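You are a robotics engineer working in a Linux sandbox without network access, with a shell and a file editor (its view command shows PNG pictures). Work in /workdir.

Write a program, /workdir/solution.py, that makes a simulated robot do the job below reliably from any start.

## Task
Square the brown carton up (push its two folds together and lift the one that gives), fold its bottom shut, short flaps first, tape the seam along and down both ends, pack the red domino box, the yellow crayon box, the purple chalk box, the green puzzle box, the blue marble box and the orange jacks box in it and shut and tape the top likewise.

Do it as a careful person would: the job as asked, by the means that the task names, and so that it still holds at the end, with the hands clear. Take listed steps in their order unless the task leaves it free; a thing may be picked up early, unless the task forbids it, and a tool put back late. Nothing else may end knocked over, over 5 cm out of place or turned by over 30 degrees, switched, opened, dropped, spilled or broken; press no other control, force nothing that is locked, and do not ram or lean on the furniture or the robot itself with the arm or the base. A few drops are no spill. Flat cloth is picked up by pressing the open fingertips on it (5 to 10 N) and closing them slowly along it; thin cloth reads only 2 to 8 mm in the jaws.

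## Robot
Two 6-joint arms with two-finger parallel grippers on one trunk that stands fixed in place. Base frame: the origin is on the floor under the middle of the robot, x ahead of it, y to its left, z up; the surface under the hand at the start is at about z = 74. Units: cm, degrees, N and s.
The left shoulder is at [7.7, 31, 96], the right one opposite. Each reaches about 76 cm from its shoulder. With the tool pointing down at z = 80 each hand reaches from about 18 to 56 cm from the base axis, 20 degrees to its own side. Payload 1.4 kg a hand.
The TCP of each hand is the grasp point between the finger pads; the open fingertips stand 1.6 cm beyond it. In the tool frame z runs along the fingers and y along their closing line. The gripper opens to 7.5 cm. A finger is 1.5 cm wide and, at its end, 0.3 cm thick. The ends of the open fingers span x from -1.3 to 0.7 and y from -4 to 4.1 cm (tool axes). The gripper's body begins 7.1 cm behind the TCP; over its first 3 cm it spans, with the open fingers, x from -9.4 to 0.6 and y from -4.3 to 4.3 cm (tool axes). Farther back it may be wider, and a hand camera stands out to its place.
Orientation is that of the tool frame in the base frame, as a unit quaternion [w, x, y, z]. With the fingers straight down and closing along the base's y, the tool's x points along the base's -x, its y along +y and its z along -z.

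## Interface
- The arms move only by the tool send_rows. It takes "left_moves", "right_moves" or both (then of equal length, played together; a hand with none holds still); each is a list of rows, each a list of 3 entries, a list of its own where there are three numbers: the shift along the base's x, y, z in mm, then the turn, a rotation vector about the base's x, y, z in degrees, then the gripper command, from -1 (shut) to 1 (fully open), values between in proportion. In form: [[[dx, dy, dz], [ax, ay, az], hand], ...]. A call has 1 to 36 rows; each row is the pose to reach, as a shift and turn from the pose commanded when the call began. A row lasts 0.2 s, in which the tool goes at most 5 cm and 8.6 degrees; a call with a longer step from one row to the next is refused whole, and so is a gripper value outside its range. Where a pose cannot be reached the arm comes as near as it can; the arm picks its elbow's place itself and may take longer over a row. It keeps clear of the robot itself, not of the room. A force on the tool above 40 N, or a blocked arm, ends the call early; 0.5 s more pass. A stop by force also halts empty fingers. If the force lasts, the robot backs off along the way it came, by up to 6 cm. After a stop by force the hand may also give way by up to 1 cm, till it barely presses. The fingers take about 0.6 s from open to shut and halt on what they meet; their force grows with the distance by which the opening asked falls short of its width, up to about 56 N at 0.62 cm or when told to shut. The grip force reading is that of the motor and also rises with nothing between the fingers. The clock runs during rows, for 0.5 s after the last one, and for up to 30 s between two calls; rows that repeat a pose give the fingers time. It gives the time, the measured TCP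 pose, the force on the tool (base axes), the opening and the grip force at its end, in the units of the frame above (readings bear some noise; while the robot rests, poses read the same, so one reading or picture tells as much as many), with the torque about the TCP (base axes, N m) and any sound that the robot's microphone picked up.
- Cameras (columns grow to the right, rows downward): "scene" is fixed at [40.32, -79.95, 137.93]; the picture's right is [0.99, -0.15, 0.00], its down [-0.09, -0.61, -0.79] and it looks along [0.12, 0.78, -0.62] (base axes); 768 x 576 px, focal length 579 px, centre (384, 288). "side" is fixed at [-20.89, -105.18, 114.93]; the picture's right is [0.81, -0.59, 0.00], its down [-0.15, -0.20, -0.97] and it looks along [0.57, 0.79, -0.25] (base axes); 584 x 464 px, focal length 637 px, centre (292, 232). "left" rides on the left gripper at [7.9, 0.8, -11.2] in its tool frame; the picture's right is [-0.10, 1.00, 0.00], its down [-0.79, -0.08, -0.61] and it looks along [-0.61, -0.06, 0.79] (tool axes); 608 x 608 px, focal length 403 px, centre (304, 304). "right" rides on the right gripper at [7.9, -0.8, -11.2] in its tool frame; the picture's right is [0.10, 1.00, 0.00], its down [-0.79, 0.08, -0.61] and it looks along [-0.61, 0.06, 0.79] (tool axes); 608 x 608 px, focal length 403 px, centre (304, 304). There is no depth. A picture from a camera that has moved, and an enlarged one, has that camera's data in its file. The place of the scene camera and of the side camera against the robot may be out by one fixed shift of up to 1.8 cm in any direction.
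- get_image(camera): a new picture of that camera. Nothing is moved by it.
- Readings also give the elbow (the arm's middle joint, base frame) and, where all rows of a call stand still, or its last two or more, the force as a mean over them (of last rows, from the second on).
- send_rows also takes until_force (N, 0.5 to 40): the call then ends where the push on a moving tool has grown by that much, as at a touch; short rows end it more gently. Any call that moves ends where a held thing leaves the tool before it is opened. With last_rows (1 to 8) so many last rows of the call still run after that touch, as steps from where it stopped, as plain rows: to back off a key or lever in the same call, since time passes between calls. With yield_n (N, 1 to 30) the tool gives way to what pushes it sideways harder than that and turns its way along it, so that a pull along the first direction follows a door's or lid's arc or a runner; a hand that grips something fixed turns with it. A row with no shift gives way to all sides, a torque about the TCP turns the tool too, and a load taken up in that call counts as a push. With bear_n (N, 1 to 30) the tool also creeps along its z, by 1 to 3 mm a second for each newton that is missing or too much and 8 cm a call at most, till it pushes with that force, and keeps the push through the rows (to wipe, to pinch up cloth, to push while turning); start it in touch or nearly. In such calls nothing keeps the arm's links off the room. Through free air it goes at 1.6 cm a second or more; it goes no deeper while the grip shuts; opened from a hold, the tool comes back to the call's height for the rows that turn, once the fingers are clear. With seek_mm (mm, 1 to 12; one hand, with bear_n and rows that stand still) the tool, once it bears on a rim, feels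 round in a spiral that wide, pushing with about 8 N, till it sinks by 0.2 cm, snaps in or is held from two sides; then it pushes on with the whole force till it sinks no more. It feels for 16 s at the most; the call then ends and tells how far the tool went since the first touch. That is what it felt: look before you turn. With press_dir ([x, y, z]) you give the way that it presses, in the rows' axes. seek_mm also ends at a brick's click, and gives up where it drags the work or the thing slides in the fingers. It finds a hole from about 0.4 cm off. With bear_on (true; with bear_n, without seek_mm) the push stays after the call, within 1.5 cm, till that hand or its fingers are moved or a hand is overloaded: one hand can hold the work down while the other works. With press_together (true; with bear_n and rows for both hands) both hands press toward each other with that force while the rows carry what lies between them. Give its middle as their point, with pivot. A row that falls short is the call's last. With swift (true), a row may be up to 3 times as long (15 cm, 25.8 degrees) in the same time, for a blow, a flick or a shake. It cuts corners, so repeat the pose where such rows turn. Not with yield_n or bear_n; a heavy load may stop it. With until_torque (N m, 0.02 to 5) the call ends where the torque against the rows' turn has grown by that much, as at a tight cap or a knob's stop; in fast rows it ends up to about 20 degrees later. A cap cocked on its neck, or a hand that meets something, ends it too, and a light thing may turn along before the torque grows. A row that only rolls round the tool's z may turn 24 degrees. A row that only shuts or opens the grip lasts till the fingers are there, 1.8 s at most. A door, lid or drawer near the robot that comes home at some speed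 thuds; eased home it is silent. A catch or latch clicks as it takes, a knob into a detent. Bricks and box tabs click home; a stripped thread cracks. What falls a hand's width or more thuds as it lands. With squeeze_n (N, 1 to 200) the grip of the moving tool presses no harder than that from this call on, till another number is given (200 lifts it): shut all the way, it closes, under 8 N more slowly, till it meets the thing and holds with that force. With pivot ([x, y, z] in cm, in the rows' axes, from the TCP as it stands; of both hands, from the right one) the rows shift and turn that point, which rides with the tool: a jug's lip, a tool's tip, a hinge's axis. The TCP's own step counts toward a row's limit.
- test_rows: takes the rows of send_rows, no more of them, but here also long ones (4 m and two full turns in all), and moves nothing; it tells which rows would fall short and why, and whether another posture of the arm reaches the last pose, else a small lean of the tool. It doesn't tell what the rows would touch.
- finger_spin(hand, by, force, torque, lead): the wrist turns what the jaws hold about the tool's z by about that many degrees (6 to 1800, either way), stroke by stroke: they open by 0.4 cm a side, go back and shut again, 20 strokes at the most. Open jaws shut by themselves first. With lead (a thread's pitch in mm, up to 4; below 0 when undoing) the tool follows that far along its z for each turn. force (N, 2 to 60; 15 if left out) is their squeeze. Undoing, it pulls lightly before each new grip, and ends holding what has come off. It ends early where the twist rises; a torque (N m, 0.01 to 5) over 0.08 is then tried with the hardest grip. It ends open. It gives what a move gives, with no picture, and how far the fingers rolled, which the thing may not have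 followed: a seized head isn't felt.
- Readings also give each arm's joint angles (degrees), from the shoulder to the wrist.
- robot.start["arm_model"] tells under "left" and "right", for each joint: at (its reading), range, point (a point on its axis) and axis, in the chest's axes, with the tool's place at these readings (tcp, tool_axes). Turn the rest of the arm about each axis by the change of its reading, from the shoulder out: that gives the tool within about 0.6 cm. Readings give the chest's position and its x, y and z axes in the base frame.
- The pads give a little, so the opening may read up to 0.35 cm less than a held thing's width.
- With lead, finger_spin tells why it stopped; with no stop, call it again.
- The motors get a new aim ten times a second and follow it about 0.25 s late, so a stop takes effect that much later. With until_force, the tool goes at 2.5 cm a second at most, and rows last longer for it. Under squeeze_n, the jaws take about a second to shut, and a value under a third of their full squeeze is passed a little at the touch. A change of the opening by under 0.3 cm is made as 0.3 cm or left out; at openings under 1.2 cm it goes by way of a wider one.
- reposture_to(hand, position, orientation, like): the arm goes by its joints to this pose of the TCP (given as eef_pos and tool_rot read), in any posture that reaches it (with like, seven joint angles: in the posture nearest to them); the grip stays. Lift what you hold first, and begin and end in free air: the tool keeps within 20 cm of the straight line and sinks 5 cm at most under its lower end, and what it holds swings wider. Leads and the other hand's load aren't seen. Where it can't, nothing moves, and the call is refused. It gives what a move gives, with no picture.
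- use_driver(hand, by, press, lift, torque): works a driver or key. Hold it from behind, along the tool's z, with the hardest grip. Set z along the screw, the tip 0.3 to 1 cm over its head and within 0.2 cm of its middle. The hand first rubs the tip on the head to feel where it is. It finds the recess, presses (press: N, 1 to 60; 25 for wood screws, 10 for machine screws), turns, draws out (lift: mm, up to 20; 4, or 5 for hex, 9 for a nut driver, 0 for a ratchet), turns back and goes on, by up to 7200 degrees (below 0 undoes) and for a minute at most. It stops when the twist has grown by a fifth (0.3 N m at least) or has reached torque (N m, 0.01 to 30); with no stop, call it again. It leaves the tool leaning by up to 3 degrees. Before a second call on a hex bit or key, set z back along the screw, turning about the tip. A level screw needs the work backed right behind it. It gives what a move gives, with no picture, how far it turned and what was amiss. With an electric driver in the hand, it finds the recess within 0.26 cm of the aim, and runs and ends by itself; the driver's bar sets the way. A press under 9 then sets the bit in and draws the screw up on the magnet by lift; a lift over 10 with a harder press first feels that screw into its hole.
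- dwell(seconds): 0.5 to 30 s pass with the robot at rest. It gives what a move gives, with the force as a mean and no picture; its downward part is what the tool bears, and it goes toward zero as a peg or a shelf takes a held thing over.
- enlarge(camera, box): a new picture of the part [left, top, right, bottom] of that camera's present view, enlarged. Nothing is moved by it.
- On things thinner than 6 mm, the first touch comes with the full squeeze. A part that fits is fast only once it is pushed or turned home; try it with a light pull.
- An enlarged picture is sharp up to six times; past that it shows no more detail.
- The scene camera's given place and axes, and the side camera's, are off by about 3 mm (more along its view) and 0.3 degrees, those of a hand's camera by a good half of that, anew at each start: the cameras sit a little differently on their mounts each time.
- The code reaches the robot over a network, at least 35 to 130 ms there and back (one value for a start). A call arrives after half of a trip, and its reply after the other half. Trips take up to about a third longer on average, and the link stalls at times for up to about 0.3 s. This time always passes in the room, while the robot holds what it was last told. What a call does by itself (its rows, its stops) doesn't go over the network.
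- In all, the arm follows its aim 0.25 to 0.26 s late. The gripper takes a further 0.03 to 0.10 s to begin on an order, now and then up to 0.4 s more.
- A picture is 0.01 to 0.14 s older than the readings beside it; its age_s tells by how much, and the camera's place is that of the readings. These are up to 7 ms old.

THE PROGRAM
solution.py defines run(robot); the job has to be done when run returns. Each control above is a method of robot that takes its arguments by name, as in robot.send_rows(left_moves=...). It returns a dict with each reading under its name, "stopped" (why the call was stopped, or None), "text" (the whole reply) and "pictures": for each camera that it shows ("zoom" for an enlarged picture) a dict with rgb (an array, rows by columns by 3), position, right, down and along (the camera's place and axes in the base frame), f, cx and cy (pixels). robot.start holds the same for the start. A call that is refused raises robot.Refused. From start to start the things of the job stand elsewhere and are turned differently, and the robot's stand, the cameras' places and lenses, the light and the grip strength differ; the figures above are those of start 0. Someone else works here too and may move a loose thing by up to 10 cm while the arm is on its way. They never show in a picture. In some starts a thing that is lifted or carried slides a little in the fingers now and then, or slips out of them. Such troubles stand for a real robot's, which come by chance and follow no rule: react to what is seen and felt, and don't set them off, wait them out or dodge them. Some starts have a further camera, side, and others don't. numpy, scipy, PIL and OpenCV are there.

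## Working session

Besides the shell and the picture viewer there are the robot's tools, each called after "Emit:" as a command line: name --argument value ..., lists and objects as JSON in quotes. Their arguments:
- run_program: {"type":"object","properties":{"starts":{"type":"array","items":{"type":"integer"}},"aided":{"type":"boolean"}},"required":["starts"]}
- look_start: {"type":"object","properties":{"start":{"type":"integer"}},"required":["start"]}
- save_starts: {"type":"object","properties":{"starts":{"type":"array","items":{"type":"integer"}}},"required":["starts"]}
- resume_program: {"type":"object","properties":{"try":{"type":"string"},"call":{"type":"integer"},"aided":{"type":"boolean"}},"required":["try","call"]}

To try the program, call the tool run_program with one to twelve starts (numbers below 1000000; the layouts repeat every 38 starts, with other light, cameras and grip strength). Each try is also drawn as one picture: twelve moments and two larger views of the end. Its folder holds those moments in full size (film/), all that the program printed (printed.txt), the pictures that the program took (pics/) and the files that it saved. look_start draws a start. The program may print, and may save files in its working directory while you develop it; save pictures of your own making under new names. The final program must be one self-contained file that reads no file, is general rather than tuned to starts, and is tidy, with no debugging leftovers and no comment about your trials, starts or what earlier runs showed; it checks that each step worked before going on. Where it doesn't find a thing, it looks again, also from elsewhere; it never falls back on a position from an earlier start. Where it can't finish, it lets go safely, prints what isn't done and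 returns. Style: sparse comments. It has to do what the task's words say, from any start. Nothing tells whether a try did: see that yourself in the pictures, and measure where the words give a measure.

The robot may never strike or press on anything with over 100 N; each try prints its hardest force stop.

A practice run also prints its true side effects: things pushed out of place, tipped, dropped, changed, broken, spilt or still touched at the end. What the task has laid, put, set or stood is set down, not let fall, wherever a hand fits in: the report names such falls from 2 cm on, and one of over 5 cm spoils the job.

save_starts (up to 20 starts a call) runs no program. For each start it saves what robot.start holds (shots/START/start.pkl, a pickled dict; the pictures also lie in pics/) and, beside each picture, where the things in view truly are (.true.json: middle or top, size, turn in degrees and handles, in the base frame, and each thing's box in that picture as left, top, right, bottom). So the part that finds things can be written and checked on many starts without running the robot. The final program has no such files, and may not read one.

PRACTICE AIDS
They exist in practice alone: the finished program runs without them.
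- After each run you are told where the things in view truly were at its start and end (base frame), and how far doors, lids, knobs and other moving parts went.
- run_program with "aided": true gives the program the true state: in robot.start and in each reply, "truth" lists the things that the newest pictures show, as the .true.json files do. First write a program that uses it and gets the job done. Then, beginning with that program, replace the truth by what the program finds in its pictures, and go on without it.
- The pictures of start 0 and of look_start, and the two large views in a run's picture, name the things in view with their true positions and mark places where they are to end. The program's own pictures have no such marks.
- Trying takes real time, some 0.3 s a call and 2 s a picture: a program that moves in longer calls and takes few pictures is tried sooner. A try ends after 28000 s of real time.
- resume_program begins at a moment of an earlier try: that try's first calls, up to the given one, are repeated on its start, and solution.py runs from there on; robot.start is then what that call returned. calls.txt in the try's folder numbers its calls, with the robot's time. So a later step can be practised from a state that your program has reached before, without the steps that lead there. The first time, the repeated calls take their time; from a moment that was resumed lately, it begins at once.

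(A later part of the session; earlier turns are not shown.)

```bash
cd /workdir; cat src2/c_things.py src2/d_bot.py
```

```text
# ---------------------------------------------------------------- the things

LONG, WIDE, BOARD, FLAP, HINGE = 11.0, 7.5, 0.35, 7.62, 4.57


def panels(wall, bottom, top, frame):
    """The carton's boards. In the frame, at its middle, x runs along the long walls and y to its top."""
    lean, parts = WIDE * vec(cosd(wall), 0, sind(wall)), []
    folds = [-LONG * X - lean, LONG * X - lean, LONG * X + lean, -LONG * X + lean]
    for i in range(4):
        a, b = folds[i], folds[(i + 1) % 4]
        half, hinge = np.linalg.norm(b - a) / 2, HINGE - BOARD * (i % 2)
        T = frame @ pose((a + b) / 2, np.column_stack([unit(b - a), Y, np.cross(unit(b - a), Y)]))
        parts.append(block((-half, half), (-hinge, hinge), (-BOARD, 0), "card", T))
        for end, angle in ((-1, bottom[i]), (1, top[i])):
            if angle is not None:
                F = T @ pose((0, end * hinge, -BOARD / 2), rot(X, end * angle))
                parts.append(block((0.25 - half, half - 0.25), (0, end * FLAP), (-BOARD / 2, BOARD / 2), "card", F))
    return parts


OPEN, SHUT = (0, 0, 0, 0), (90, 90, 90, 90)


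@lru_cache(maxsize=None)
def carton(roll, wall=90, bottom=OPEN, top=OPEN):
    """The carton on the table, rolled about its length: 0 on a long wall, -90 bottom up, 90 upright."""
    frame = pose(R=rot(X, roll))
    low = min(part.corners[:, 2].min() for part in panels(wall, bottom, top, frame))
    shape = Shape(panels(wall, bottom, top, shifted(frame, -low * Z)), 1.0)
    shape.middle, shape.roll, shape.wall = -low, roll, wall
    return shape


TOYS = {"red": (10, 4.8, 3.4), "yellow": (9.2, 5.2, 2.2), "purple": (8.5, 4.5, 2.6),
        "green": (7.5, 5.5, 3.6), "blue": (7, 5, 3.6), "orange": (6.2, 4.4, 3.0)}


@lru_cache(maxsize=None)
def toy(colour, size):
    shape = Shape([block((-size[0] / 2, size[0] / 2), (-size[1] / 2, size[1] / 2), (0, size[2]), colour)], 0.6)
    shape.size = size
    return shape


ROLLER, HANDLE = vec(10.9, -6.1, 3.2), vec(-8.6, -3.0, 2.3)
GUN = Shape([disc((0, 0), 5.4, (0.8, 5.6), "tape"), disc((0, 0), 3.75, (5.5, 5.7), "red"),
             block((-18.8, -5.8), (-4.1, -1.9), (1.7, 4.1), "red"), disc(ROLLER, 1.2, (0.8, 5.6), "black")], 0.7)
SIGN = Shape([block((0, 0.4), (-21.1, 21.1), (0, 30.1), "white", pose(R=rot(Y, 30)))], 1.5)


# ---------------------------------------------------------------- motion

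FINGER = np.array([(0.7, 0, 1.6), (-1.3, 0, 1.6), (0.7, 0.3, 1.6), (-1.3, 0.3, 1.6), (0.7, 0, -0.5), (-3.2, 0, -0.5),
                   (-1, 1.0, -0.5), (0.7, 0, -3), (-5.6, 0, -3), (-1.5, 2.0, -3), (0.7, 0, -6.5), (-8.8, 0, -6.5),
                   (-0.5, 3.3, -6.5), (-4, 3.5, -6.5)])
PALM = np.array([(x, y, z) for x in (-9.4, -4.4, 0.6) for y in (-4.5, 0, 4.5) for z in (-7.1, -11)])
LENS, SIGHT = vec(7.9, 0, -11.2), unit(vec(-0.61, 0, 0.79))
FINGER_EDGES = [(0, 4), (4, 7), (7, 10), (1, 5), (5, 8), (8, 11), (2, 6), (3, 6), (6, 9), (9, 12), (9, 13), (13, 11)]
MOST_LEAD = 9.2
TRUNK = np.array([(0, y, 85, 11) for y in range(-36, 37, 9)] + [(0, 0, z, 8) for z in range(95, 140, 9)], float)


@lru_cache(maxsize=None)
def outline(opening):
    """Points strewn over the hand, in the tool's frame."""
    finger = np.vstack([np.linspace(FINGER[i], FINGER[j], 4) for i, j in FINGER_EDGES]) + (0, opening / 2, 0)
    camera = LENS + 1.6 * np.vstack([np.eye(3), -np.eye(3)])
    neck = [(-4.4 + 3.8 * cosd(a), 3.8 * sind(a), z) for a in range(0, 360, 45) for z in (-14, -18)]
    return np.vstack([finger, finger * (1, -1, 1), PALM, camera, np.linspace(LENS, (1, 0, -12), 4), neck])


class Arm(Linkage):
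    """What one arm is meant to do, and the command that makes its soft joints do it."""

    def __init__(self, hand):
        super().__init__(hand)
        self.name, self.nominal, self.mount = hand, Linkage(hand), np.zeros(6)
        self.goal = self.sent = self.turning = None
        self.opening, self.push, self.way, self.trim = 7.5, np.zeros(3), np.zeros(6), np.zeros(6)
        self.lag = np.array([-STICTION, STICTION])
        self.carry()

    def carry(self, shape=None, grip=np.eye(4), weight=0.0, tip=FINGERTIP):
        """What the hand holds, the tool's pose in that thing's frame, its weight and the tool's point that counts."""
        self.load = apply(inv(grip), shape.rows[::3, 0]) if shape else np.zeros((0, 3))
        self.grip, self.weight, self.tip = grip, weight, tip

    def strength(self, T, push):
        """The share of this push that the arm can give before it counts as blocked."""
        q = self.ik(T)[0]
        return min(1.0, MOST_LEAD / (gap(self.fk(q + self.give(q, push, self.tip)), self.fk(q))[0] + 1e-6))

    def command(self, T, push):
        q, push = self.ik(T)[0], push * self.strength(T, push)
        moved = np.abs(q - self.turning) > 0.15
        self.way = np.where(moved, np.sign(q - self.turning), self.way)
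        self.turning = np.where(moved, q, self.turning)
        lead = self.give(q, push, self.tip)
        if self.weight:
            lead += self.give(q, Z * self.weight, apply(inv(self.grip), 2.5 * Z))
        q = np.clip(q + lead + self.trim + np.where(self.way > 0, self.lag[1], self.lag[0]), Q_LOW, Q_HIGH)
        q[2] = max(q[2], FORE_BEND + 6)
        return self.nominal.fk(q)

    def learn(self, before, now):
        """Notes by how much each joint has stopped short of its command, after a move through free air."""
        short = np.clip(self.nominal.ik(self.sent)[0] - now, -2.5, 2.5)
        for side, sign in enumerate((-1, 1)):
            telling = (self.way == sign) & ((now - before) * sign > 2)
            self.lag[side] += 0.35 * telling * (short - self.lag[side])

    def pieces(self, q, opening):
        """The arm as convex pieces, each of points and a radius."""
        shoulder, elbow, pitch, wrist, T = self.chain(q)
        fingers = [(apply(T, (FINGER + (0, opening / 2, 0)) * (1, s, 1)), 0.0) for s in (-1, 1)]
        links = ((apply(T, (-4.4, 0, -12)), wrist, 3.8, 2), (wrist, pitch, 4.6, 3), (pitch, elbow, 3.8, 6),
                 (elbow, shoulder, 4.3, 6), (apply(T, LENS), apply(T, (1, 0, -13)), 1.6, 3))
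        return fingers + [(apply(T, PALM), 0.0)] + [(np.linspace(a, b, n), r) for a, b, r, n in links]

    def balls(self, q, opening=None):
        pieces = self.pieces(q, self.opening if opening is None else opening) + [(apply(self.fk(q), self.load), 0.0)]
        return np.vstack([np.column_stack([pts, np.full(len(pts), r)]) for pts, r in pieces])


def distance(balls, others):
    return (np.linalg.norm(balls[:, None, :3] - others[:, :3], axis=2) - balls[:, 3:] - others[:, 3]).min()


class Bot:
    """Moves the hands through poses given in the base frame, and takes pictures."""

    def __init__(self, robot):
        self.robot, self.last, self.heard = robot, robot.start, ""
        self.arm = {h: Arm(h) for h in HANDS}
        self.scene, self.scene_error = robot.start["pictures"]["scene"], np.zeros(6)
        self.obstacles, self.gains = {}, {}
        for h, arm in self.arm.items():
            arm.opening, arm.turning = self.width(h), self.joints(h)
            arm.sent, arm.goal = self.reported(h), self.read(h)

    def reported(self, hand):
        w, x, y, z = self.last[hand + "_tool_rot"]
        return pose(self.last[hand + "_eef_pos"], Rotation.from_quat([x, y, z, w]).as_matrix())

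    def joints(self, hand):
        return self.arm[hand].nominal.ik(self.reported(hand))[0]

    def read(self, hand):
        return self.arm[hand].fk(self.joints(hand))

    def goal(self, hand):
        return self.arm[hand].goal

    def width(self, hand):
        return float(self.last[hand + "_gripper_width"])

    def tip(self, hand):
        return apply(self.read(hand), self.arm[hand].tip)

    def miss(self, hand):
        return self.tip(hand) - apply(self.goal(hand), self.arm[hand].tip)

    def send(self, rows, opening=None, **options):
        """Sends commands as they are, splitting long steps. Returns the reason if they were cut short."""
        rows = {h: [self.arm[h].sent] + r for h, r in rows.items()}
        fine = {h: [] for h in rows}
        for i in range(1, len(next(iter(rows.values())))):
            steps = np.array([gap(r[i - 1], r[i]) for r in rows.values()]) / (4.9, 8.4)
            n = max(1, int(np.ceil(steps.max())))
            for h, r in rows.items():
                fine[h] += [blend(r[i - 1], r[i], (k + 1) / n) for k in range(n)]
        count, grips = len(next(iter(fine.values()))), {}
        for h in fine:
            arm = self.arm[h]
            old, arm.opening = arm.opening, (opening or {}).get(h, arm.opening)
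            grips[h] = np.clip(2 * np.linspace(old, arm.opening, count + 1)[1:] / 7.5 - 1, -1, 1)
        for first in range(0, count, 36):
            moves = {}
            for h, r in fine.items():
                arm = self.arm[h]
                moves[h + "_moves"] = [[(10 * (T[:3, 3] - arm.sent[:3, 3])).tolist(),
                                        to_rotvec(T[:3, :3] @ arm.sent[:3, :3].T).tolist(), float(grip)]
                                       for T, grip in zip(r[first:first + 36], grips[h][first:])]
                arm.sent = r[first:first + 36][-1]
            self.last = self.robot.send_rows(**moves, **options)
            self.heard += "".join(line for line in self.last["text"].splitlines() if line.startswith("heard"))
            why = self.last["stopped"] or "; ".join(str(v) for k, v in self.last.items() if "out of reach" in k)
            if why:
                for h in fine:
                    self.arm[h].sent = self.reported(h)
                # a pinched flap that turns on its crease is reported as lost, though the jaws still have it
                lost = re.search(r"row (\d+) \((\w+) hand\).*left the tool", why)
                if lost and not self.arm[lost[2]].weight and self.width(lost[2]) > 0.1:
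                    return self.send({h: r[min(first + int(lost[1]), count - 1):] for h, r in fine.items()}, **options)
                for h in fine:
                    self.arm[h].goal, self.arm[h].push, self.arm[h].trim = self.read(h), np.zeros(3), np.zeros(6)
                return why
        return None

    def play(self, poses, push=None, **options):
        """One row for each pose; a hand's push changes evenly to the new one on the way."""
        poses = {**{h: [self.goal(h)] for h in push or {}}, **poses}
        count, rows = max(len(p) for p in poses.values()), {}
        for h, path in poses.items():
            arm = self.arm[h]
            old, new = arm.push, np.asarray((push or {}).get(h, arm.push), float)
            rows[h] = [arm.command(path[min(i, len(path) - 1)], old + (new - old) * (i + 1) / count)
                       for i in range(count)]
            arm.goal, arm.push = path[-1], new
        why = self.send(rows, **options)
        if why:
            raise (Slipped if "left the tool" in why else Failure)(why)

    def move(self, step=2.5, turn=6.0, rows=1, **ways):
        """Straight lines through each hand's waypoints; the hands pass their waypoints together."""
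        options = {k: ways.pop(k) for k in list(ways) if k not in HANDS}
        ways = {h: [self.goal(h)] + (w if isinstance(w, list) else [w]) for h, w in ways.items()}
        poses = {h: [] for h in ways}
        for i in range(1, max(len(w) for w in ways.values())):
            ends = {h: (w[min(i - 1, len(w) - 1)], w[min(i, len(w) - 1)]) for h, w in ways.items()}
            n = max(max(gap(*e)[0] / step, gap(*e)[1] / turn) for e in ends.values())
            n = max(rows, int(np.ceil(n - 1e-6)))
            for h, e in ends.items():
                poses[h] += [self.arm[h].eased(blend(*e, (k + 1) / n), self.arm[h].tip) for k in range(n)]
        if not options and not any(np.any(self.arm[h].push) for h in poses):
            poses = {h: path + path[-1:] * 2 for h, path in poses.items()}
        self.play(poses, **options)

    def press(self, rows=4, **forces):
        self.play({h: [self.goal(h)] * rows for h in forces}, forces)

    def settle(self, *hands, within=0.2, tries=3):
        """In free air: trims the commands until the tips are where they are meant to be."""
        for _ in range(tries):
            off = [h for h in hands if np.linalg.norm(self.miss(h)) > within]
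            if not off:
                break
            for h in off:
                arm = self.arm[h]
                error = arm.ik(arm.goal)[0] - self.joints(h)
                error[np.abs(error) < 0.2 * STICTION + 0.05] = 0
                reverse = error * arm.way < 0
                arm.trim = np.clip(arm.trim + np.where(reverse, 0.3, 0.9) * error, -2.5, 2.5)
                arm.way = np.where(error != 0, np.sign(error), arm.way)
            self.play({h: [self.goal(h)] * 2 for h in off})

    def jaws(self, rows=4, squeeze=None, **widths):
        """Sets the openings, in cm."""
        for h, w in widths.items():
            self.arm[h].opening = w
        options = {} if squeeze is None else {"squeeze_n": squeeze}
        self.send({h: [self.arm[h].sent] * rows for h in widths}, **options)

    def room(self, hand, q, opening=None, but=()):
        """How far the arm, at these joint angles, keeps from the table, the things, the trunk and the other arm."""
        other = self.arm[OTHER[hand]]
        balls = self.arm[hand].balls(q, opening)
        outer = balls[np.linalg.norm(balls[:, :3] - self.arm[hand].base, axis=1) > 20]
        gaps = [distance(balls, other.balls(other.ik(other.goal)[0])) - 1.5, distance(outer, TRUNK)]
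        gaps += [(shape.clearance(apply(inv(T), balls[:, :3])) - balls[:, 3]).min()
                 for name, (shape, T) in self.obstacles.items() if name not in but]
        return min(gaps + ([] if "table" in but else [(balls[:, 2] - balls[:, 3]).min() - TABLE - 3]))

    def route(self, hand, stations, step):
        arm, path = self.arm[hand], [stations[0]]
        for a, b in zip(stations, stations[1:]):
            probe = [arm.fk(a + (b - a) * t) for t in np.linspace(0, 1, 5)]
            n = 4 * max(max(gap(A, B)[0] / step, gap(A, B)[1] / (2 * step)) for A, B in zip(probe, probe[1:]))
            path += list(np.linspace(a, b, int(np.ceil(n)) + 1)[1:])
        return path

    def travel(self, hand, goal, step=3.5):
        """Goes by the joints, over or round whatever is in the way."""
        arm = self.arm[hand]
        ends = [self.goal(hand), arm.eased(goal, arm.tip)]
        if arm.margin(ends[1]) < -1:
            raise Failure(f"the {hand} hand cannot reach {goal[:3, 3].round()}")
        qs = [arm.ik(T)[0] for T in ends]
        tight = [min(self.room(hand, q), 2.5) - 0.3 for q in qs]

        def aside(T, up, back):
            U = shifted(T, up * Z + back * unit((arm.base - T[:3, 3]) * (1, 1, 0)))
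            return arm.ik(arm.eased(U, arm.tip))[0]

        def slack(path, floor):
            least = np.inf
            for i, q in enumerate(path):
                wanted = min(2.5, tight[0] + 0.5 * i, tight[1] + 0.5 * (len(path) - 1 - i))
                least = min(least, self.room(hand, q) - wanted)
                if least < floor:
                    break
            return least

        detours = [(0, 0), (5, 0), (10, 0), (16, 2), (3, 9), (11, 10), (20, 10), (8, 18)]
        best = (-np.inf, None)
        for first, second in sorted(((a, b) for a in detours for b in detours), key=lambda p: np.sum(p)):
            vias = [aside(T, *d) for T, d in zip(ends, (first, second)) if any(d)]
            if all((q > Q_LOW).all() and (q < Q_HIGH).all() for q in vias):
                path = self.route(hand, [qs[0], *vias, qs[1]], step)
                best = max(best, (slack(path, best[0]), path), key=lambda b: b[0])
                if best[0] >= 0:
                    break
        if best[0] < -2:
            raise Failure(f"the {hand} hand finds no free way to {goal[:3, 3].round()}")
        arm.trim = np.zeros(6)
        self.play({hand: [arm.fk(q) for q in best[1][1:]] + [ends[1]] * 3})
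        if not arm.weight:
            arm.learn(best[1][max(-5, -len(best[1]))], self.joints(hand))

    def veil(self, hand, q, points):
        """The share of the points that the arm, at these joint angles, hides from the scene camera."""
        balls, eye = self.arm[hand].balls(q), np.asarray(self.scene["position"])
        rays = (points - eye) / np.linalg.norm(points - eye, axis=1, keepdims=True)
        off = np.linalg.norm(np.cross(balls[:, None, :3] - eye, rays), axis=2)
        return (off < 1.25 * balls[:, 3:] + 2.5).any(0).mean()

    def rests(self, hand):
        """Joint angles at which the hand is up and out of the way."""
        arm = self.arm[hand]
        turns = [rot(Z, arm.side * azimuth) for azimuth in range(-30, 76, 15)]
        poses = [pose(arm.base + R @ vec(r, 0, 6), R @ aim(leaning(X, 10), -X)) for R in turns for r in (19, 28)]
        return [q for q, _ in map(arm.ik, poses) if self.room(hand, q) > 5]

    def stand_back(self, points, hands=HANDS):
        """Takes the hands up and out of the scene camera's way to the points."""
        for h in hands:
            arm = self.arm[h]
            now = arm.ik(arm.goal)[0]
            choices = [now] * int(self.room(h, now) > 3) + self.rests(h)
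            if choices:
                q = min(choices, key=lambda q: self.veil(h, q, points) + 0.002 * gap(arm.fk(q), arm.goal)[0])
                if q is not now:
                    self.travel(h, arm.fk(q))

    def make_way(self, hand, *poses):
        """Takes the other arm back if it is near the hand's way through these poses."""
        arm, other = self.arm[hand], self.arm[OTHER[hand]]
        stations = [arm.ik(arm.eased(T, arm.tip))[0] for T in (arm.goal, *poses)]
        way = np.vstack([arm.balls(a + t * (b - a)) for a, b in zip(stations, stations[1:]) for t in (0.5, 0.75, 1)])
        if not np.any(other.push) and distance(way, other.balls(other.ik(other.goal)[0])) < 6:
            rest = max(self.rests(other.name), default=None,
                       key=lambda q: min(12, distance(way, other.balls(q))) - 0.02 * gap(other.fk(q), other.goal)[0])
            if rest is not None:
                self.travel(other.name, other.fk(rest))

    def picture(self, camera, around=None, radius=0.0):
        """A new picture; of the scene camera, enlarged about a point."""
        if camera in HANDS:
            self.last = self.robot.dwell(seconds=0.5)
        if around is None or camera != "scene":
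            return self.robot.get_image(camera=camera)["pictures"][camera]
        whole = View(self.scene, camera_pose(self.scene))
        height, width = whole.free.shape
        half = np.array([4 / 3, 1]) * whole.f * radius / np.linalg.norm(around - whole.T[:3, 3])
        half *= min(1.0, width / 2 / half[0], height / 2 / half[1])
        middle = np.clip(whole.project(around), half, (width, height) - half)
        box = [int(c) for c in (*(middle - half), *(middle + half))]
        return self.robot.enlarge(camera=camera, box=box)["pictures"]["zoom"]

    def lens(self, view):
        """The true pose of a view's camera, as far as the errors of the robot are known."""
        if view.camera not in HANDS:
            return nudged(view.given, self.scene_error)
        arm = self.arm[view.camera]
        return nudged(arm.fk(view.joints) @ inv(arm.nominal.fk(view.joints)) @ view.given, arm.mount)

    def view(self, camera, around=None, radius=0.0, picture=None):
        picture = picture or self.picture(camera, around, radius)
        view = View(picture, camera_pose(picture))
        view.camera, view.given = camera, view.T
        view.joints = self.joints(camera) if camera in HANDS else None
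        view.T = self.lens(view)
        for h, arm in self.arm.items():
            pieces = arm.pieces(self.joints(h), self.width(h))
            for pts, radius in pieces[:3] if h == camera else pieces:
                view.cover(pts, 1.25 * radius + (0.6 if h == camera else 1.2))
        if self.gains.get(camera) is None:
            self.gains[camera] = view.cast()
        view.develop(np.ones(3) if self.gains[camera] is None else self.gains[camera])
        return view


def camera_pose(picture):
    left, _, right = np.linalg.svd(np.column_stack([picture[k] for k in ("right", "down", "along")]).astype(float))
    return pose(picture["position"], left @ right)


def watching(target, eye, side):
    """The tool's pose with its camera at the eye and the target in the free upper half of the picture."""
    sight = rot(Y, 14) @ SIGHT
    return reaching(eye, aim(np.asarray(target) - eye, side) @ aim(sight, X).T, LENS)
```

```bash
cd /workdir; cat src2/i_job.py
```

```text
# ---------------------------------------------------------------- the job

class Job(Gunner):
    """The steps of the job."""

    def make_room(self):
        """Chooses the place to work at, and clears it and the carton's way there."""
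        edge = max(next((x for x in range(10, 50) if self.table.inset([(x, y, TABLE)]) > 0), 32) for y in (-8, -20))
        self.spot = vec(np.clip(edge + 11, 43, 49), -13)
        start, end = self.where("carton"), placed(*(self.spot - (0, 11)), -90)
        self.zones = [block((-22.5, 22.5), (-14, 14), (-1, 9), None, blend(start, end, t)) for t in np.linspace(0, 1, 5)]
        self.zones.append(block((-16.5, 20), (-14.5, 14.5), (-1, 9), None, placed(*self.spot, -90)))
        self.stage_gun()
        for name in sorted(TOYS, key=lambda n: self.where(n)[0, 3]):
            rim = apply(self.where(name), self.things[name][0].rows[:, 0])
            if any(zone.outside(rim).min() < 0 for zone in self.zones):
                self.move_toy(name, lambda: self.waiting_places(name))
        self.zones = self.zones[-2:]

    def waiting_places(self, name):
        places = self.free_places(name, np.arange(24, 66, 3), np.arange(-4, 42, 3), (-60, -20, 20, 90), self.zones)
        base = self.bot.arm["left"].base
        places.sort(key=lambda p: max(45, np.linalg.norm(p[1][:3, 3] - base)) / 8 - min(p[0], 4.5) + abs(p[1][1, 0]))
        return [T for room, T in places[:60] if room > 1]

    def see_sleeve(self, guess, angles, reach):
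        """Finds the carton on its long wall, and the angle of its end walls; the guess is for the lower wall's middle."""
        def attempt(views, angle, T, reach):
            return locate(views, carton(0, angle), T @ pose((WIDE * cosd(angle), 0, 0)), reach, 2 * reach)

        self.bot.stand_back(apply(guess, carton(0).corners[::3]))
        views = [self.bot.view("scene", guess[:3, 3] + 6 * Z, 30)]
        seen = max((attempt(views, a, guess, reach) for a in angles), key=lambda s: s.merit)
        for step in (6, 3, 1):
            wall = seen.shape.wall
            T = seen.T @ pose((-WIDE * cosd(wall), 0, 0))
            others = [attempt(views, a, T, 0.5) for a in (wall - step, wall + step) if a > 1]
            seen = max([seen] + others, key=lambda s: s.merit)
        self.things["carton"] = seen.shape, seen.T
        if not seen.sure:
            self.see_carton([carton(0, a) for a in (2, 25, 50, 70, 90, 110)], reach=4, free=HANDS)
        return self.things["carton"][0].wall

    def square(self):
        """Holds the left fold, and lifts the right one up and over, far enough for the creases to take."""
        bot, beyond = self.bot, 138
        for _ in range(4):
            shape, T = self.things["carton"]
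            wall = self.see_sleeve(T @ pose((-WIDE * cosd(shape.wall), 0, 0)), (2, 25, 50, 70, 90), 3)
            if abs(wall - 90) <= 5:
                return
            if wall < 8:
                self.things["carton"] = FLAT, self.where("carton")
                self.lay_out(self.spot - (0, 11))
            elif wall > 50:
                beyond += 1.2 * (90 - wall)
            self.raise_fold(beyond)
        raise Failure("the carton does not stay square")

    def raise_fold(self, beyond):
        bot, (shape, T) = self.bot, self.things["carton"]
        C = T @ pose((-WIDE * cosd(shape.wall), 0, 0))
        u, v = C[:3, 0], C[:3, 1]

        def finger(x, z, lean):
            return reaching(apply(C, (x, 0, z)), aim(leaning(u, lean), -v))

        def fold_at(angle, lean=28):
            deep = np.interp(angle, (2, 30), (0, 1))
            T = finger(LONG + 2 * WIDE * cosd(angle) + 0.5 * deep + slack, floor + 2 * WIDE * sind(angle), lean)
            return shifted(T, T[:3, 2] * (0.3 + 1.2 * deep))

        slack = floor = 0.0
        flat = shape.wall < 8
        bot.jaws(left=0, right=0, rows=2)
        self.approach(left=finger(-12.5, 6, 36), right=finger(28.5, 6, 28) if flat else shifted(fold_at(shape.wall), 3 * (u + Z)))
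        bot.move(left=finger(-12.5, 1.2, 36), right=finger(28.5, 1.2, 28) if flat else shifted(fold_at(shape.wall), 2 * u), step=1.5)
        bot.settle(*HANDS)
        if flat:
            bot.move(left=finger(-12.5, 0, 36), right=finger(28.5, 0, 28), push=each(-3 * Z), rows=3)
            floor, low = bot.miss("right")[2], bot.miss("left")[2]
            bot.move(right=finger(28.5, floor + 0.3, 28), push={"right": 0 * Z}, rows=2)
            bot.settle("right", within=0.15)
            bot.move(left=finger(-11, low, 36), right=finger(26, floor + 0.3, 28), rows=4,
                     push={"left": 4 * u - 3 * Z, "right": -4 * u})
            bot.press(left=9 * u - 3 * Z, right=-9 * u)
            stay, slack = bot.miss("left") @ u, bot.miss("right") @ u
            expect(abs(slack - stay) < 3, "the fingers have missed the carton's folds")
            bot.move(left=finger(stay - 11, low, 36), right=finger(26 + slack, floor + 2.8, 28), step=0.7)
            most = 27 * bot.arm["left"].strength(bot.goal("left"), 27 * u - 3 * Z)
            bot.press(left=most * u - 3 * Z, right=-most * u, rows=8)
        else:
            stay, low, most = 0.0, 0.0, 8.0
            bot.move(left=finger(-12.5, 0, 36), push={"left": -3 * Z}, rows=3)
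            bot.move(left=finger(-11, 0, 36), right=fold_at(shape.wall), rows=4)
        for angle, force in ((20, most), (30, 14), (45, 8), (60, 4), (75, 2), (88, 2)):
            if angle > shape.wall:
                bot.move(right=fold_at(angle), push={"left": force * u - 3 * Z, "right": -force * u}, step=1.0)
                expect(np.linalg.norm(bot.miss("right")) < 4, "the fold does not rise")
        bot.move(right=fold_at(97, 45), left=finger(stay - 11, low, 42), push={"right": -2 * u - 2 * Z}, step=1)
        bot.press(right=-1.5 * u - 9 * Z)
        bot.move(left=[finger(-13, 1, 42), finger(-18, 5, 42), finger(-27, 10, 42)], push={"left": 0 * Z})
        for angle, lean, force in ((110, 40, 8), (122, 30, 6), (beyond, 20, 6)):
            bot.move(right=fold_at(min(angle, beyond), lean), push={"right": -u - force * Z}, step=1.0)
        bot.robot.dwell(seconds=6)
        bot.move(right=[fold_at(a, 25) for a in (125, 110, 95) if a < beyond], push={"right": -2 * Z}, step=1.5)
        bot.move(right=[shifted(fold_at(80, 25), 2 * u + Z), shifted(fold_at(80, 25), 5 * (u + Z))], push={"right": 0 * Z})
        self.things["carton"] = carton(0), shifted(C, -3 * u)

    def tumble(self, offset, after, place, quarter=90):
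        """Clamps the end walls between three fingertips, lifts the carton and rolls its near side up."""
        bot, (before, T) = self.bot, self.things["carton"]
        start = T @ pose(before.middle * Z + offset)
        end = placed(*place, -90) @ pose(after.middle * Z, rot(X, -quarter)) @ pose(offset)
        corners = apply(inv(start) @ T, before.corners)
        low = min((corners @ rot(X, -a)[2]).min() for a in np.linspace(0, quarter, 7))
        lifted = [shifted(F, (TABLE + 1.8 - low - F[2, 3]) * Z) for F in (start, end)]
        frames = [start] + [blend(*lifted, t) for t in np.linspace(0, 1, 7)] + [end]

        def grip(tilt, spin):
            toward = rot(X, -spin) @ Y
            return reaching(-(LONG + 0.3) * X, aim(X * cosd(tilt) + toward * sind(tilt), toward), vec(-1.3, 0, 1.6))

        def merit(G):
            room = min(self.clearance(apply(F @ G, outline(6.0)), ["carton"]) for F in (start, end))
            return min(bot.arm["left"].margin(*(F @ G for F in frames)) / 6, room, 2.5) + (start @ G)[2, 2] / 9

        G = max((grip(*angles) for angles in product((16, 22, 29, 35), (20, 28, 35, 43, 50))), key=merit)
        expect(merit(G) > 0, "the left hand has no room beside the carton")

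        def hands(F, out, up=0.0):
            u, v = F[:3, 0], np.cross(Z, F[:3, 0])
            R = aim(leaning(-u, 45), -v * cosd(15) + (Z - u) * sind(15) * sind(45))
            right = reaching(F[:3, 3] + u * (LONG + 0.3 + out) + up * Z, R, vec(0.7, 0, 1.6))
            return {"left": shifted(F @ G, up * Z - out * u), "right": right}

        def squeeze(F):
            return {"left": 5.5 * F[:3, 0], "right": -5.5 * F[:3, 0]}

        bot.jaws(left=5.6, right=0, rows=2)
        self.approach(**hands(start, 4, 2))
        bot.move(**hands(start, 1.2))
        bot.settle(*HANDS)
        bot.move(**hands(start, 0), push=squeeze(start), rows=6)
        out = (bot.miss("right") - bot.miss("left")) @ start[:3, 0] / 2
        expect(abs(out) < 1.5, "the fingers have missed the carton's end walls")
        bot.move(**hands(frames[1], out), step=1.0)
        bot.move(**{h: [hands(F, out)[h] for F in frames[2:-1]] for h in HANDS}, push=squeeze(end), step=1, turn=3.5)
        bot.move(**hands(end, out, -0.3), step=0.6)
        bot.move(**hands(end, 1.5, -0.3), push=each(0 * Z), rows=6)
        bot.move(**hands(end, 4.5, 2))
        self.see_carton([after, before], placed(*place, -90), 3, 8, HANDS)
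        expect(self.things["carton"][0] is after, "the carton has not turned over")

    def set_on_end(self, after, place):
        """Pinches the upper long flap of the lying carton, and rolls the carton onto its far end."""
        bot, arm, (before, T) = self.bot, self.bot.arm["left"], self.things["carton"]
        far, near = before.corners[:, 1].max(), before.corners[:, 1].min()
        pivots = T @ pose(far * Y), placed(*place, -90) @ pose(-(WIDE + BOARD) * Y)
        frames = [shifted(blend(*pivots, t * t), min(1.5, 9 * t, 9 - 9 * t) * Z) @ pose(R=rot(X, -90 * t)) @ pose(-far * Y)
                  for t in np.linspace(0, 1, 10)]

        def pinch(x, lean, deep):
            R = aim(Y * cosd(lean) + X * sind(lean), Y * sind(lean) - X * cosd(lean))
            return reaching((x, near + deep, 2 * WIDE + 1.5 * BOARD), R, vec(-0.3, 0, 1.2))

        def merit(G):
            room = before.clearance(apply(G, outline(3.0))).min()
            margins = [arm.margin(frames[0] @ G) + 8, arm.margin(frames[-1] @ shifted(G, -4.5 * Y))]
            return min(*margins, 6, 30 * room - 9) + G[1, 3] - near - abs(G[0, 3]) / 2

        G = max((pinch(*p) for p in product((1, 0, -2, -4), (45, 52, 60, 68), (2.6, 3.2, 4))), key=merit)
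        clear = shifted(G, (near - 2.6 - G[1, 3]) * Y - X)
        bot.jaws(left=4.5, rows=2)
        self.approach(left=T @ clear)
        bot.settle("left")
        bot.move(left=T @ G, step=1.2)
        bot.settle("left", tries=1)
        bot.jaws(left=0, squeeze=30, rows=6)
        held = 0.1 < bot.width("left") < 1.2
        if held:
            bot.move(left=[F @ G for F in frames[1:]] + [shifted(frames[-1] @ G, -0.2 * Z)], step=1.2, turn=4)
        bot.jaws(left=3.5)
        bot.move(left=frames[-1 if held else 0] @ clear, step=1.5)
        self.see_carton([after, before], placed(*place, -90), 3, 8, HANDS)
        expect(self.things["carton"][0] is after, "the carton has not come to stand")

    def stand(self):
        self.set_on_end(carton(-90), self.spot)

    def upper(self, flaps):
        """The standing carton's shape, with these angles of the flaps that are up."""
        if self.things["carton"][0].roll < 0:
            return carton(-90, 90, flaps, OPEN)
        return carton(90, 90, SHUT, flaps)

    def hinges(self):
        shape, T = self.things["carton"]
        return shifted(T, (shape.middle + HINGE - 0.1) * Z)

    def fold_short_flaps(self, most):
        bot, B = self.bot, self.hinges()
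        u = B[:3, 0]

        def inward(hand, angle):
            return bot.arm[hand].side * u * cosd(angle) - Z * sind(angle)

        def on_flap(hand, angle, off=0.5, radius=5.8):
            s = bot.arm[hand].side
            p = apply(B, (-s * LONG, 0, -BOARD)) + radius * inward(hand, angle - 90) - off * inward(hand, angle)
            return reaching(p, aim(leaning(s * u, np.interp(angle, (0, 45, 90, 135), (56, 40, 32, 22))), -s * u))

        bot.jaws(left=5, right=5, rows=2)
        self.approach(**both(on_flap, 0, 4))
        bot.settle(*HANDS)
        bot.move(**both(on_flap, 0))
        force = 2.0
        for angle in [*range(12, most, 16), most]:
            bot.move(**both(on_flap, angle), push={h: force * inward(h, angle) for h in HANDS}, step=1)
            lags = [-bot.miss(h) @ inward(h, angle) for h in HANDS]
            force = np.clip(force + 1.5 * np.mean(lags) + 0.3, 1, 8)
        bot.move(**{h: [on_flap(h, 90), on_flap(h, 60)] for h in HANDS}, push=each(0 * Z), step=1.5)
        bot.move(**both(on_flap, 30, 2, 9))
        expect(max(lags) < 2.5, "the short flaps do not fold")
        self.see_carton([self.upper((0, 65, 0, 65))], reach=2)

    def fold_far_flap(self):
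        """Both hands pinch it at its root and turn it in; the right hand ends pressing it down."""
        bot, B = self.bot, self.hinges()
        u, v = B[:3, 0], B[:3, 1]

        def pinch(hand, angle, radius, x=5.8, lean=32, beyond=0.0, back=0.0, off=0.0, tilt=None):
            s = bot.arm[hand].side
            R = rot(u, angle if tilt is None else tilt) @ aim(leaning(s * u, lean), -s * u)
            p = apply(B, (-s * x, WIDE + beyond, 0)) + rot(u, angle) @ (radius * Z + off * v)
            return reaching(p - back * R[:, 2], R)

        def end_grip(angle, back=0.0):
            return pinch("left", angle, 5.5, x=8.2, lean=74, back=back)

        def pin(angle, off):
            return pinch("right", angle, 5.5, x=1.5, lean=45, off=off, tilt=5)

        bot.jaws(left=6, right=6)
        bot.move(**both(pinch, 15, 10.5, beyond=2.2))
        bot.settle(*HANDS)
        bot.move(**both(pinch, 15, 5, beyond=1), step=1.2)
        bot.move(**both(pinch, 15, 1.3), step=1)
        bot.settle(*HANDS, tries=1)
        bot.move(**both(pinch, 15, 0.8), opening=each(1.5), rows=6)
        bot.jaws(left=0, right=0, squeeze=25, rows=5)
        expect(all(0.1 < bot.width(h) < 1.2 for h in HANDS), "the fingers have missed the far flap")
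        bot.move(**both(pinch, 51, 0.8), push=each(-2.5 * Z), turn=3)
        bot.move(left=bot.goal("left"), opening={"left": 2}, push={"left": 0 * Z, "right": -5 * Z}, rows=3)
        bot.move(left=[pinch("left", 51, 4, x=7.5, lean=45), end_grip(51)], step=1.2, turn=5)
        bot.settle("left", tries=1)
        bot.jaws(left=0, rows=5)
        expect(0.1 < bot.width("left") < 1.2, "the fingers have missed the far flap's end")
        bot.press(left=-6 * Z, right=0 * Z)
        bot.jaws(right=2)
        bot.move(right=pinch("right", 51, 0.8, back=10), step=1.5)
        bot.move(left=end_grip(74), push={"left": -7 * Z}, turn=2.5)
        bot.jaws(right=0)
        bot.move(right=[shifted(bot.goal("right"), 3 * Z), pin(73, 4)])
        bot.settle("right")
        bot.move(right=pin(73, 0.3), step=1)
        bot.press(right=-13 * Z - 1.5 * v, left=0 * Z)
        bot.move(left=shifted(end_grip(74), 1.1 * Z), opening={"left": 3}, rows=5)
        bot.move(left=shifted(end_grip(74, 5), 1.1 * Z), step=1.2)
        bot.move(right=pin(90, 0.3), push={"right": -17 * Z}, step=0.5)
        bot.move(left=shifted(end_grip(74, 5), 9 * Z))
        expect(abs(bot.miss("right")[2]) < 1.3, "the far flap is not down")
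        far_shut = (0, 90, 90, 90) if self.things["carton"][0].roll < 0 else (90, 90, 0, 90)
        self.see_carton([self.upper(far_shut)], reach=2.5)

    def fold_near_flap(self):
        """The left hand pushes it over, and ends pressing on both long flaps."""
        bot, B = self.bot, self.hinges()
        u, v, arm = B[:3, 0], B[:3, 1], bot.arm["left"]
        pinned, drift, more = bot.miss("right") @ v, 0.0, 0.0

        def on_flap(angle, off=0.0):
            R = rot(u, np.interp(angle, (0, 90), (20, 0))) @ aim(leaning(u, 40), -u)
            arm.tip = vec(0.5, -1.8 * np.sign(R[:, 1] @ v), 1.6)
            return reaching(apply(B, (-3, drift - WIDE, 0)) + rot(u, -angle) @ (5.9 * Z - (0.4 + off) * v), R, arm.tip)

        bot.jaws(left=3.6)
        bot.travel("left", shifted(on_flap(0, 1.5), 5 * Z))
        bot.settle("left")
        bot.move(left=on_flap(0, 1.5), step=1.5)
        for angle, force in ((0, 1), (10, 3.5), (20, 5.5), (32, 6.5), (45, 7.5), (60, 8.5), (75, 9.5), (90, 11)):
            way = rot(u, -angle) @ v
            push = (force + more) * way
            bot.move(left=on_flap(angle), push={"left": push, "right": -19 * Z - v * (push @ v)}, step=1, rows=3)
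            drift = bot.miss("right") @ v - pinned
            more = np.clip(more - 1.5 * (bot.tip("left") - apply(on_flap(angle), arm.tip)) @ way, -1, 5)
        arm.tip = FINGERTIP
        bot.press(left=-24 * Z, right=-3 * Z)
        bot.move(right=shifted(bot.goal("right"), 5 * Z + 3 * u), push={"right": 0 * Z}, step=1)
        expect(abs(bot.tip("left")[2] - B[2, 3] - 0.7) < 1.3, "the long flaps are not down")
        self.see_carton([self.upper(SHUT)], reach=2, free=["right"])

    def hold_down(self, x):
        """The left hand presses on the seam, this far from its middle."""
        bot, B = self.bot, self.hinges()
        T = reaching(apply(B, (x, 0, 0.4)), aim(leaning(B[:3, 0], 40), -B[:3, 0]), vec(0.5, 0, 1.6))
        if np.any(bot.arm["left"].push):
            bot.move(left=shifted(bot.goal("left"), 2 * Z), push={"left": 0 * Z}, step=0.6)
        else:
            bot.jaws(left=3.6, rows=2)
            self.approach(left=shifted(T, 5 * Z))
        bot.move(left=shifted(T, 2.2 * Z))
        bot.move(left=T, push={"left": -12 * Z}, step=0.6)

    def tape_half(self):
        bot = self.bot
        first = bool(np.any(bot.arm["left"].push))
        self.pick_gun()
        if not first:
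            self.hold_down(-8.5)
        self.strip(self.hinges(), lambda: self.hold_down(-8.5) if first else None)
        bot.move(left=shifted(bot.goal("left"), 4 * Z), push={"left": 0 * Z}, step=1)
        self.feel_grip("right")
        self.put("right", self.gun_rest, 5.5)
        self.see_gun()
        self.see_carton([self.upper(SHUT)], reach=2, free=HANDS)

    def fold_and_tape(self, most):
        self.slide(self.spot)
        self.fold_short_flaps(most)
        self.fold_far_flap()
        self.fold_near_flap()
        self.tape_half()
        self.slide(self.spot, turn=180)
        self.tape_half()

    def turn_over(self):
        lying, upright = carton(-180, 90, SHUT, OPEN), carton(90, 90, SHUT, OPEN)
        self.tumble(vec(0, -2.5, 1.8), lying, self.spot + (2, -4))
        self.set_on_end(upright, self.spot - (1, 9))
```

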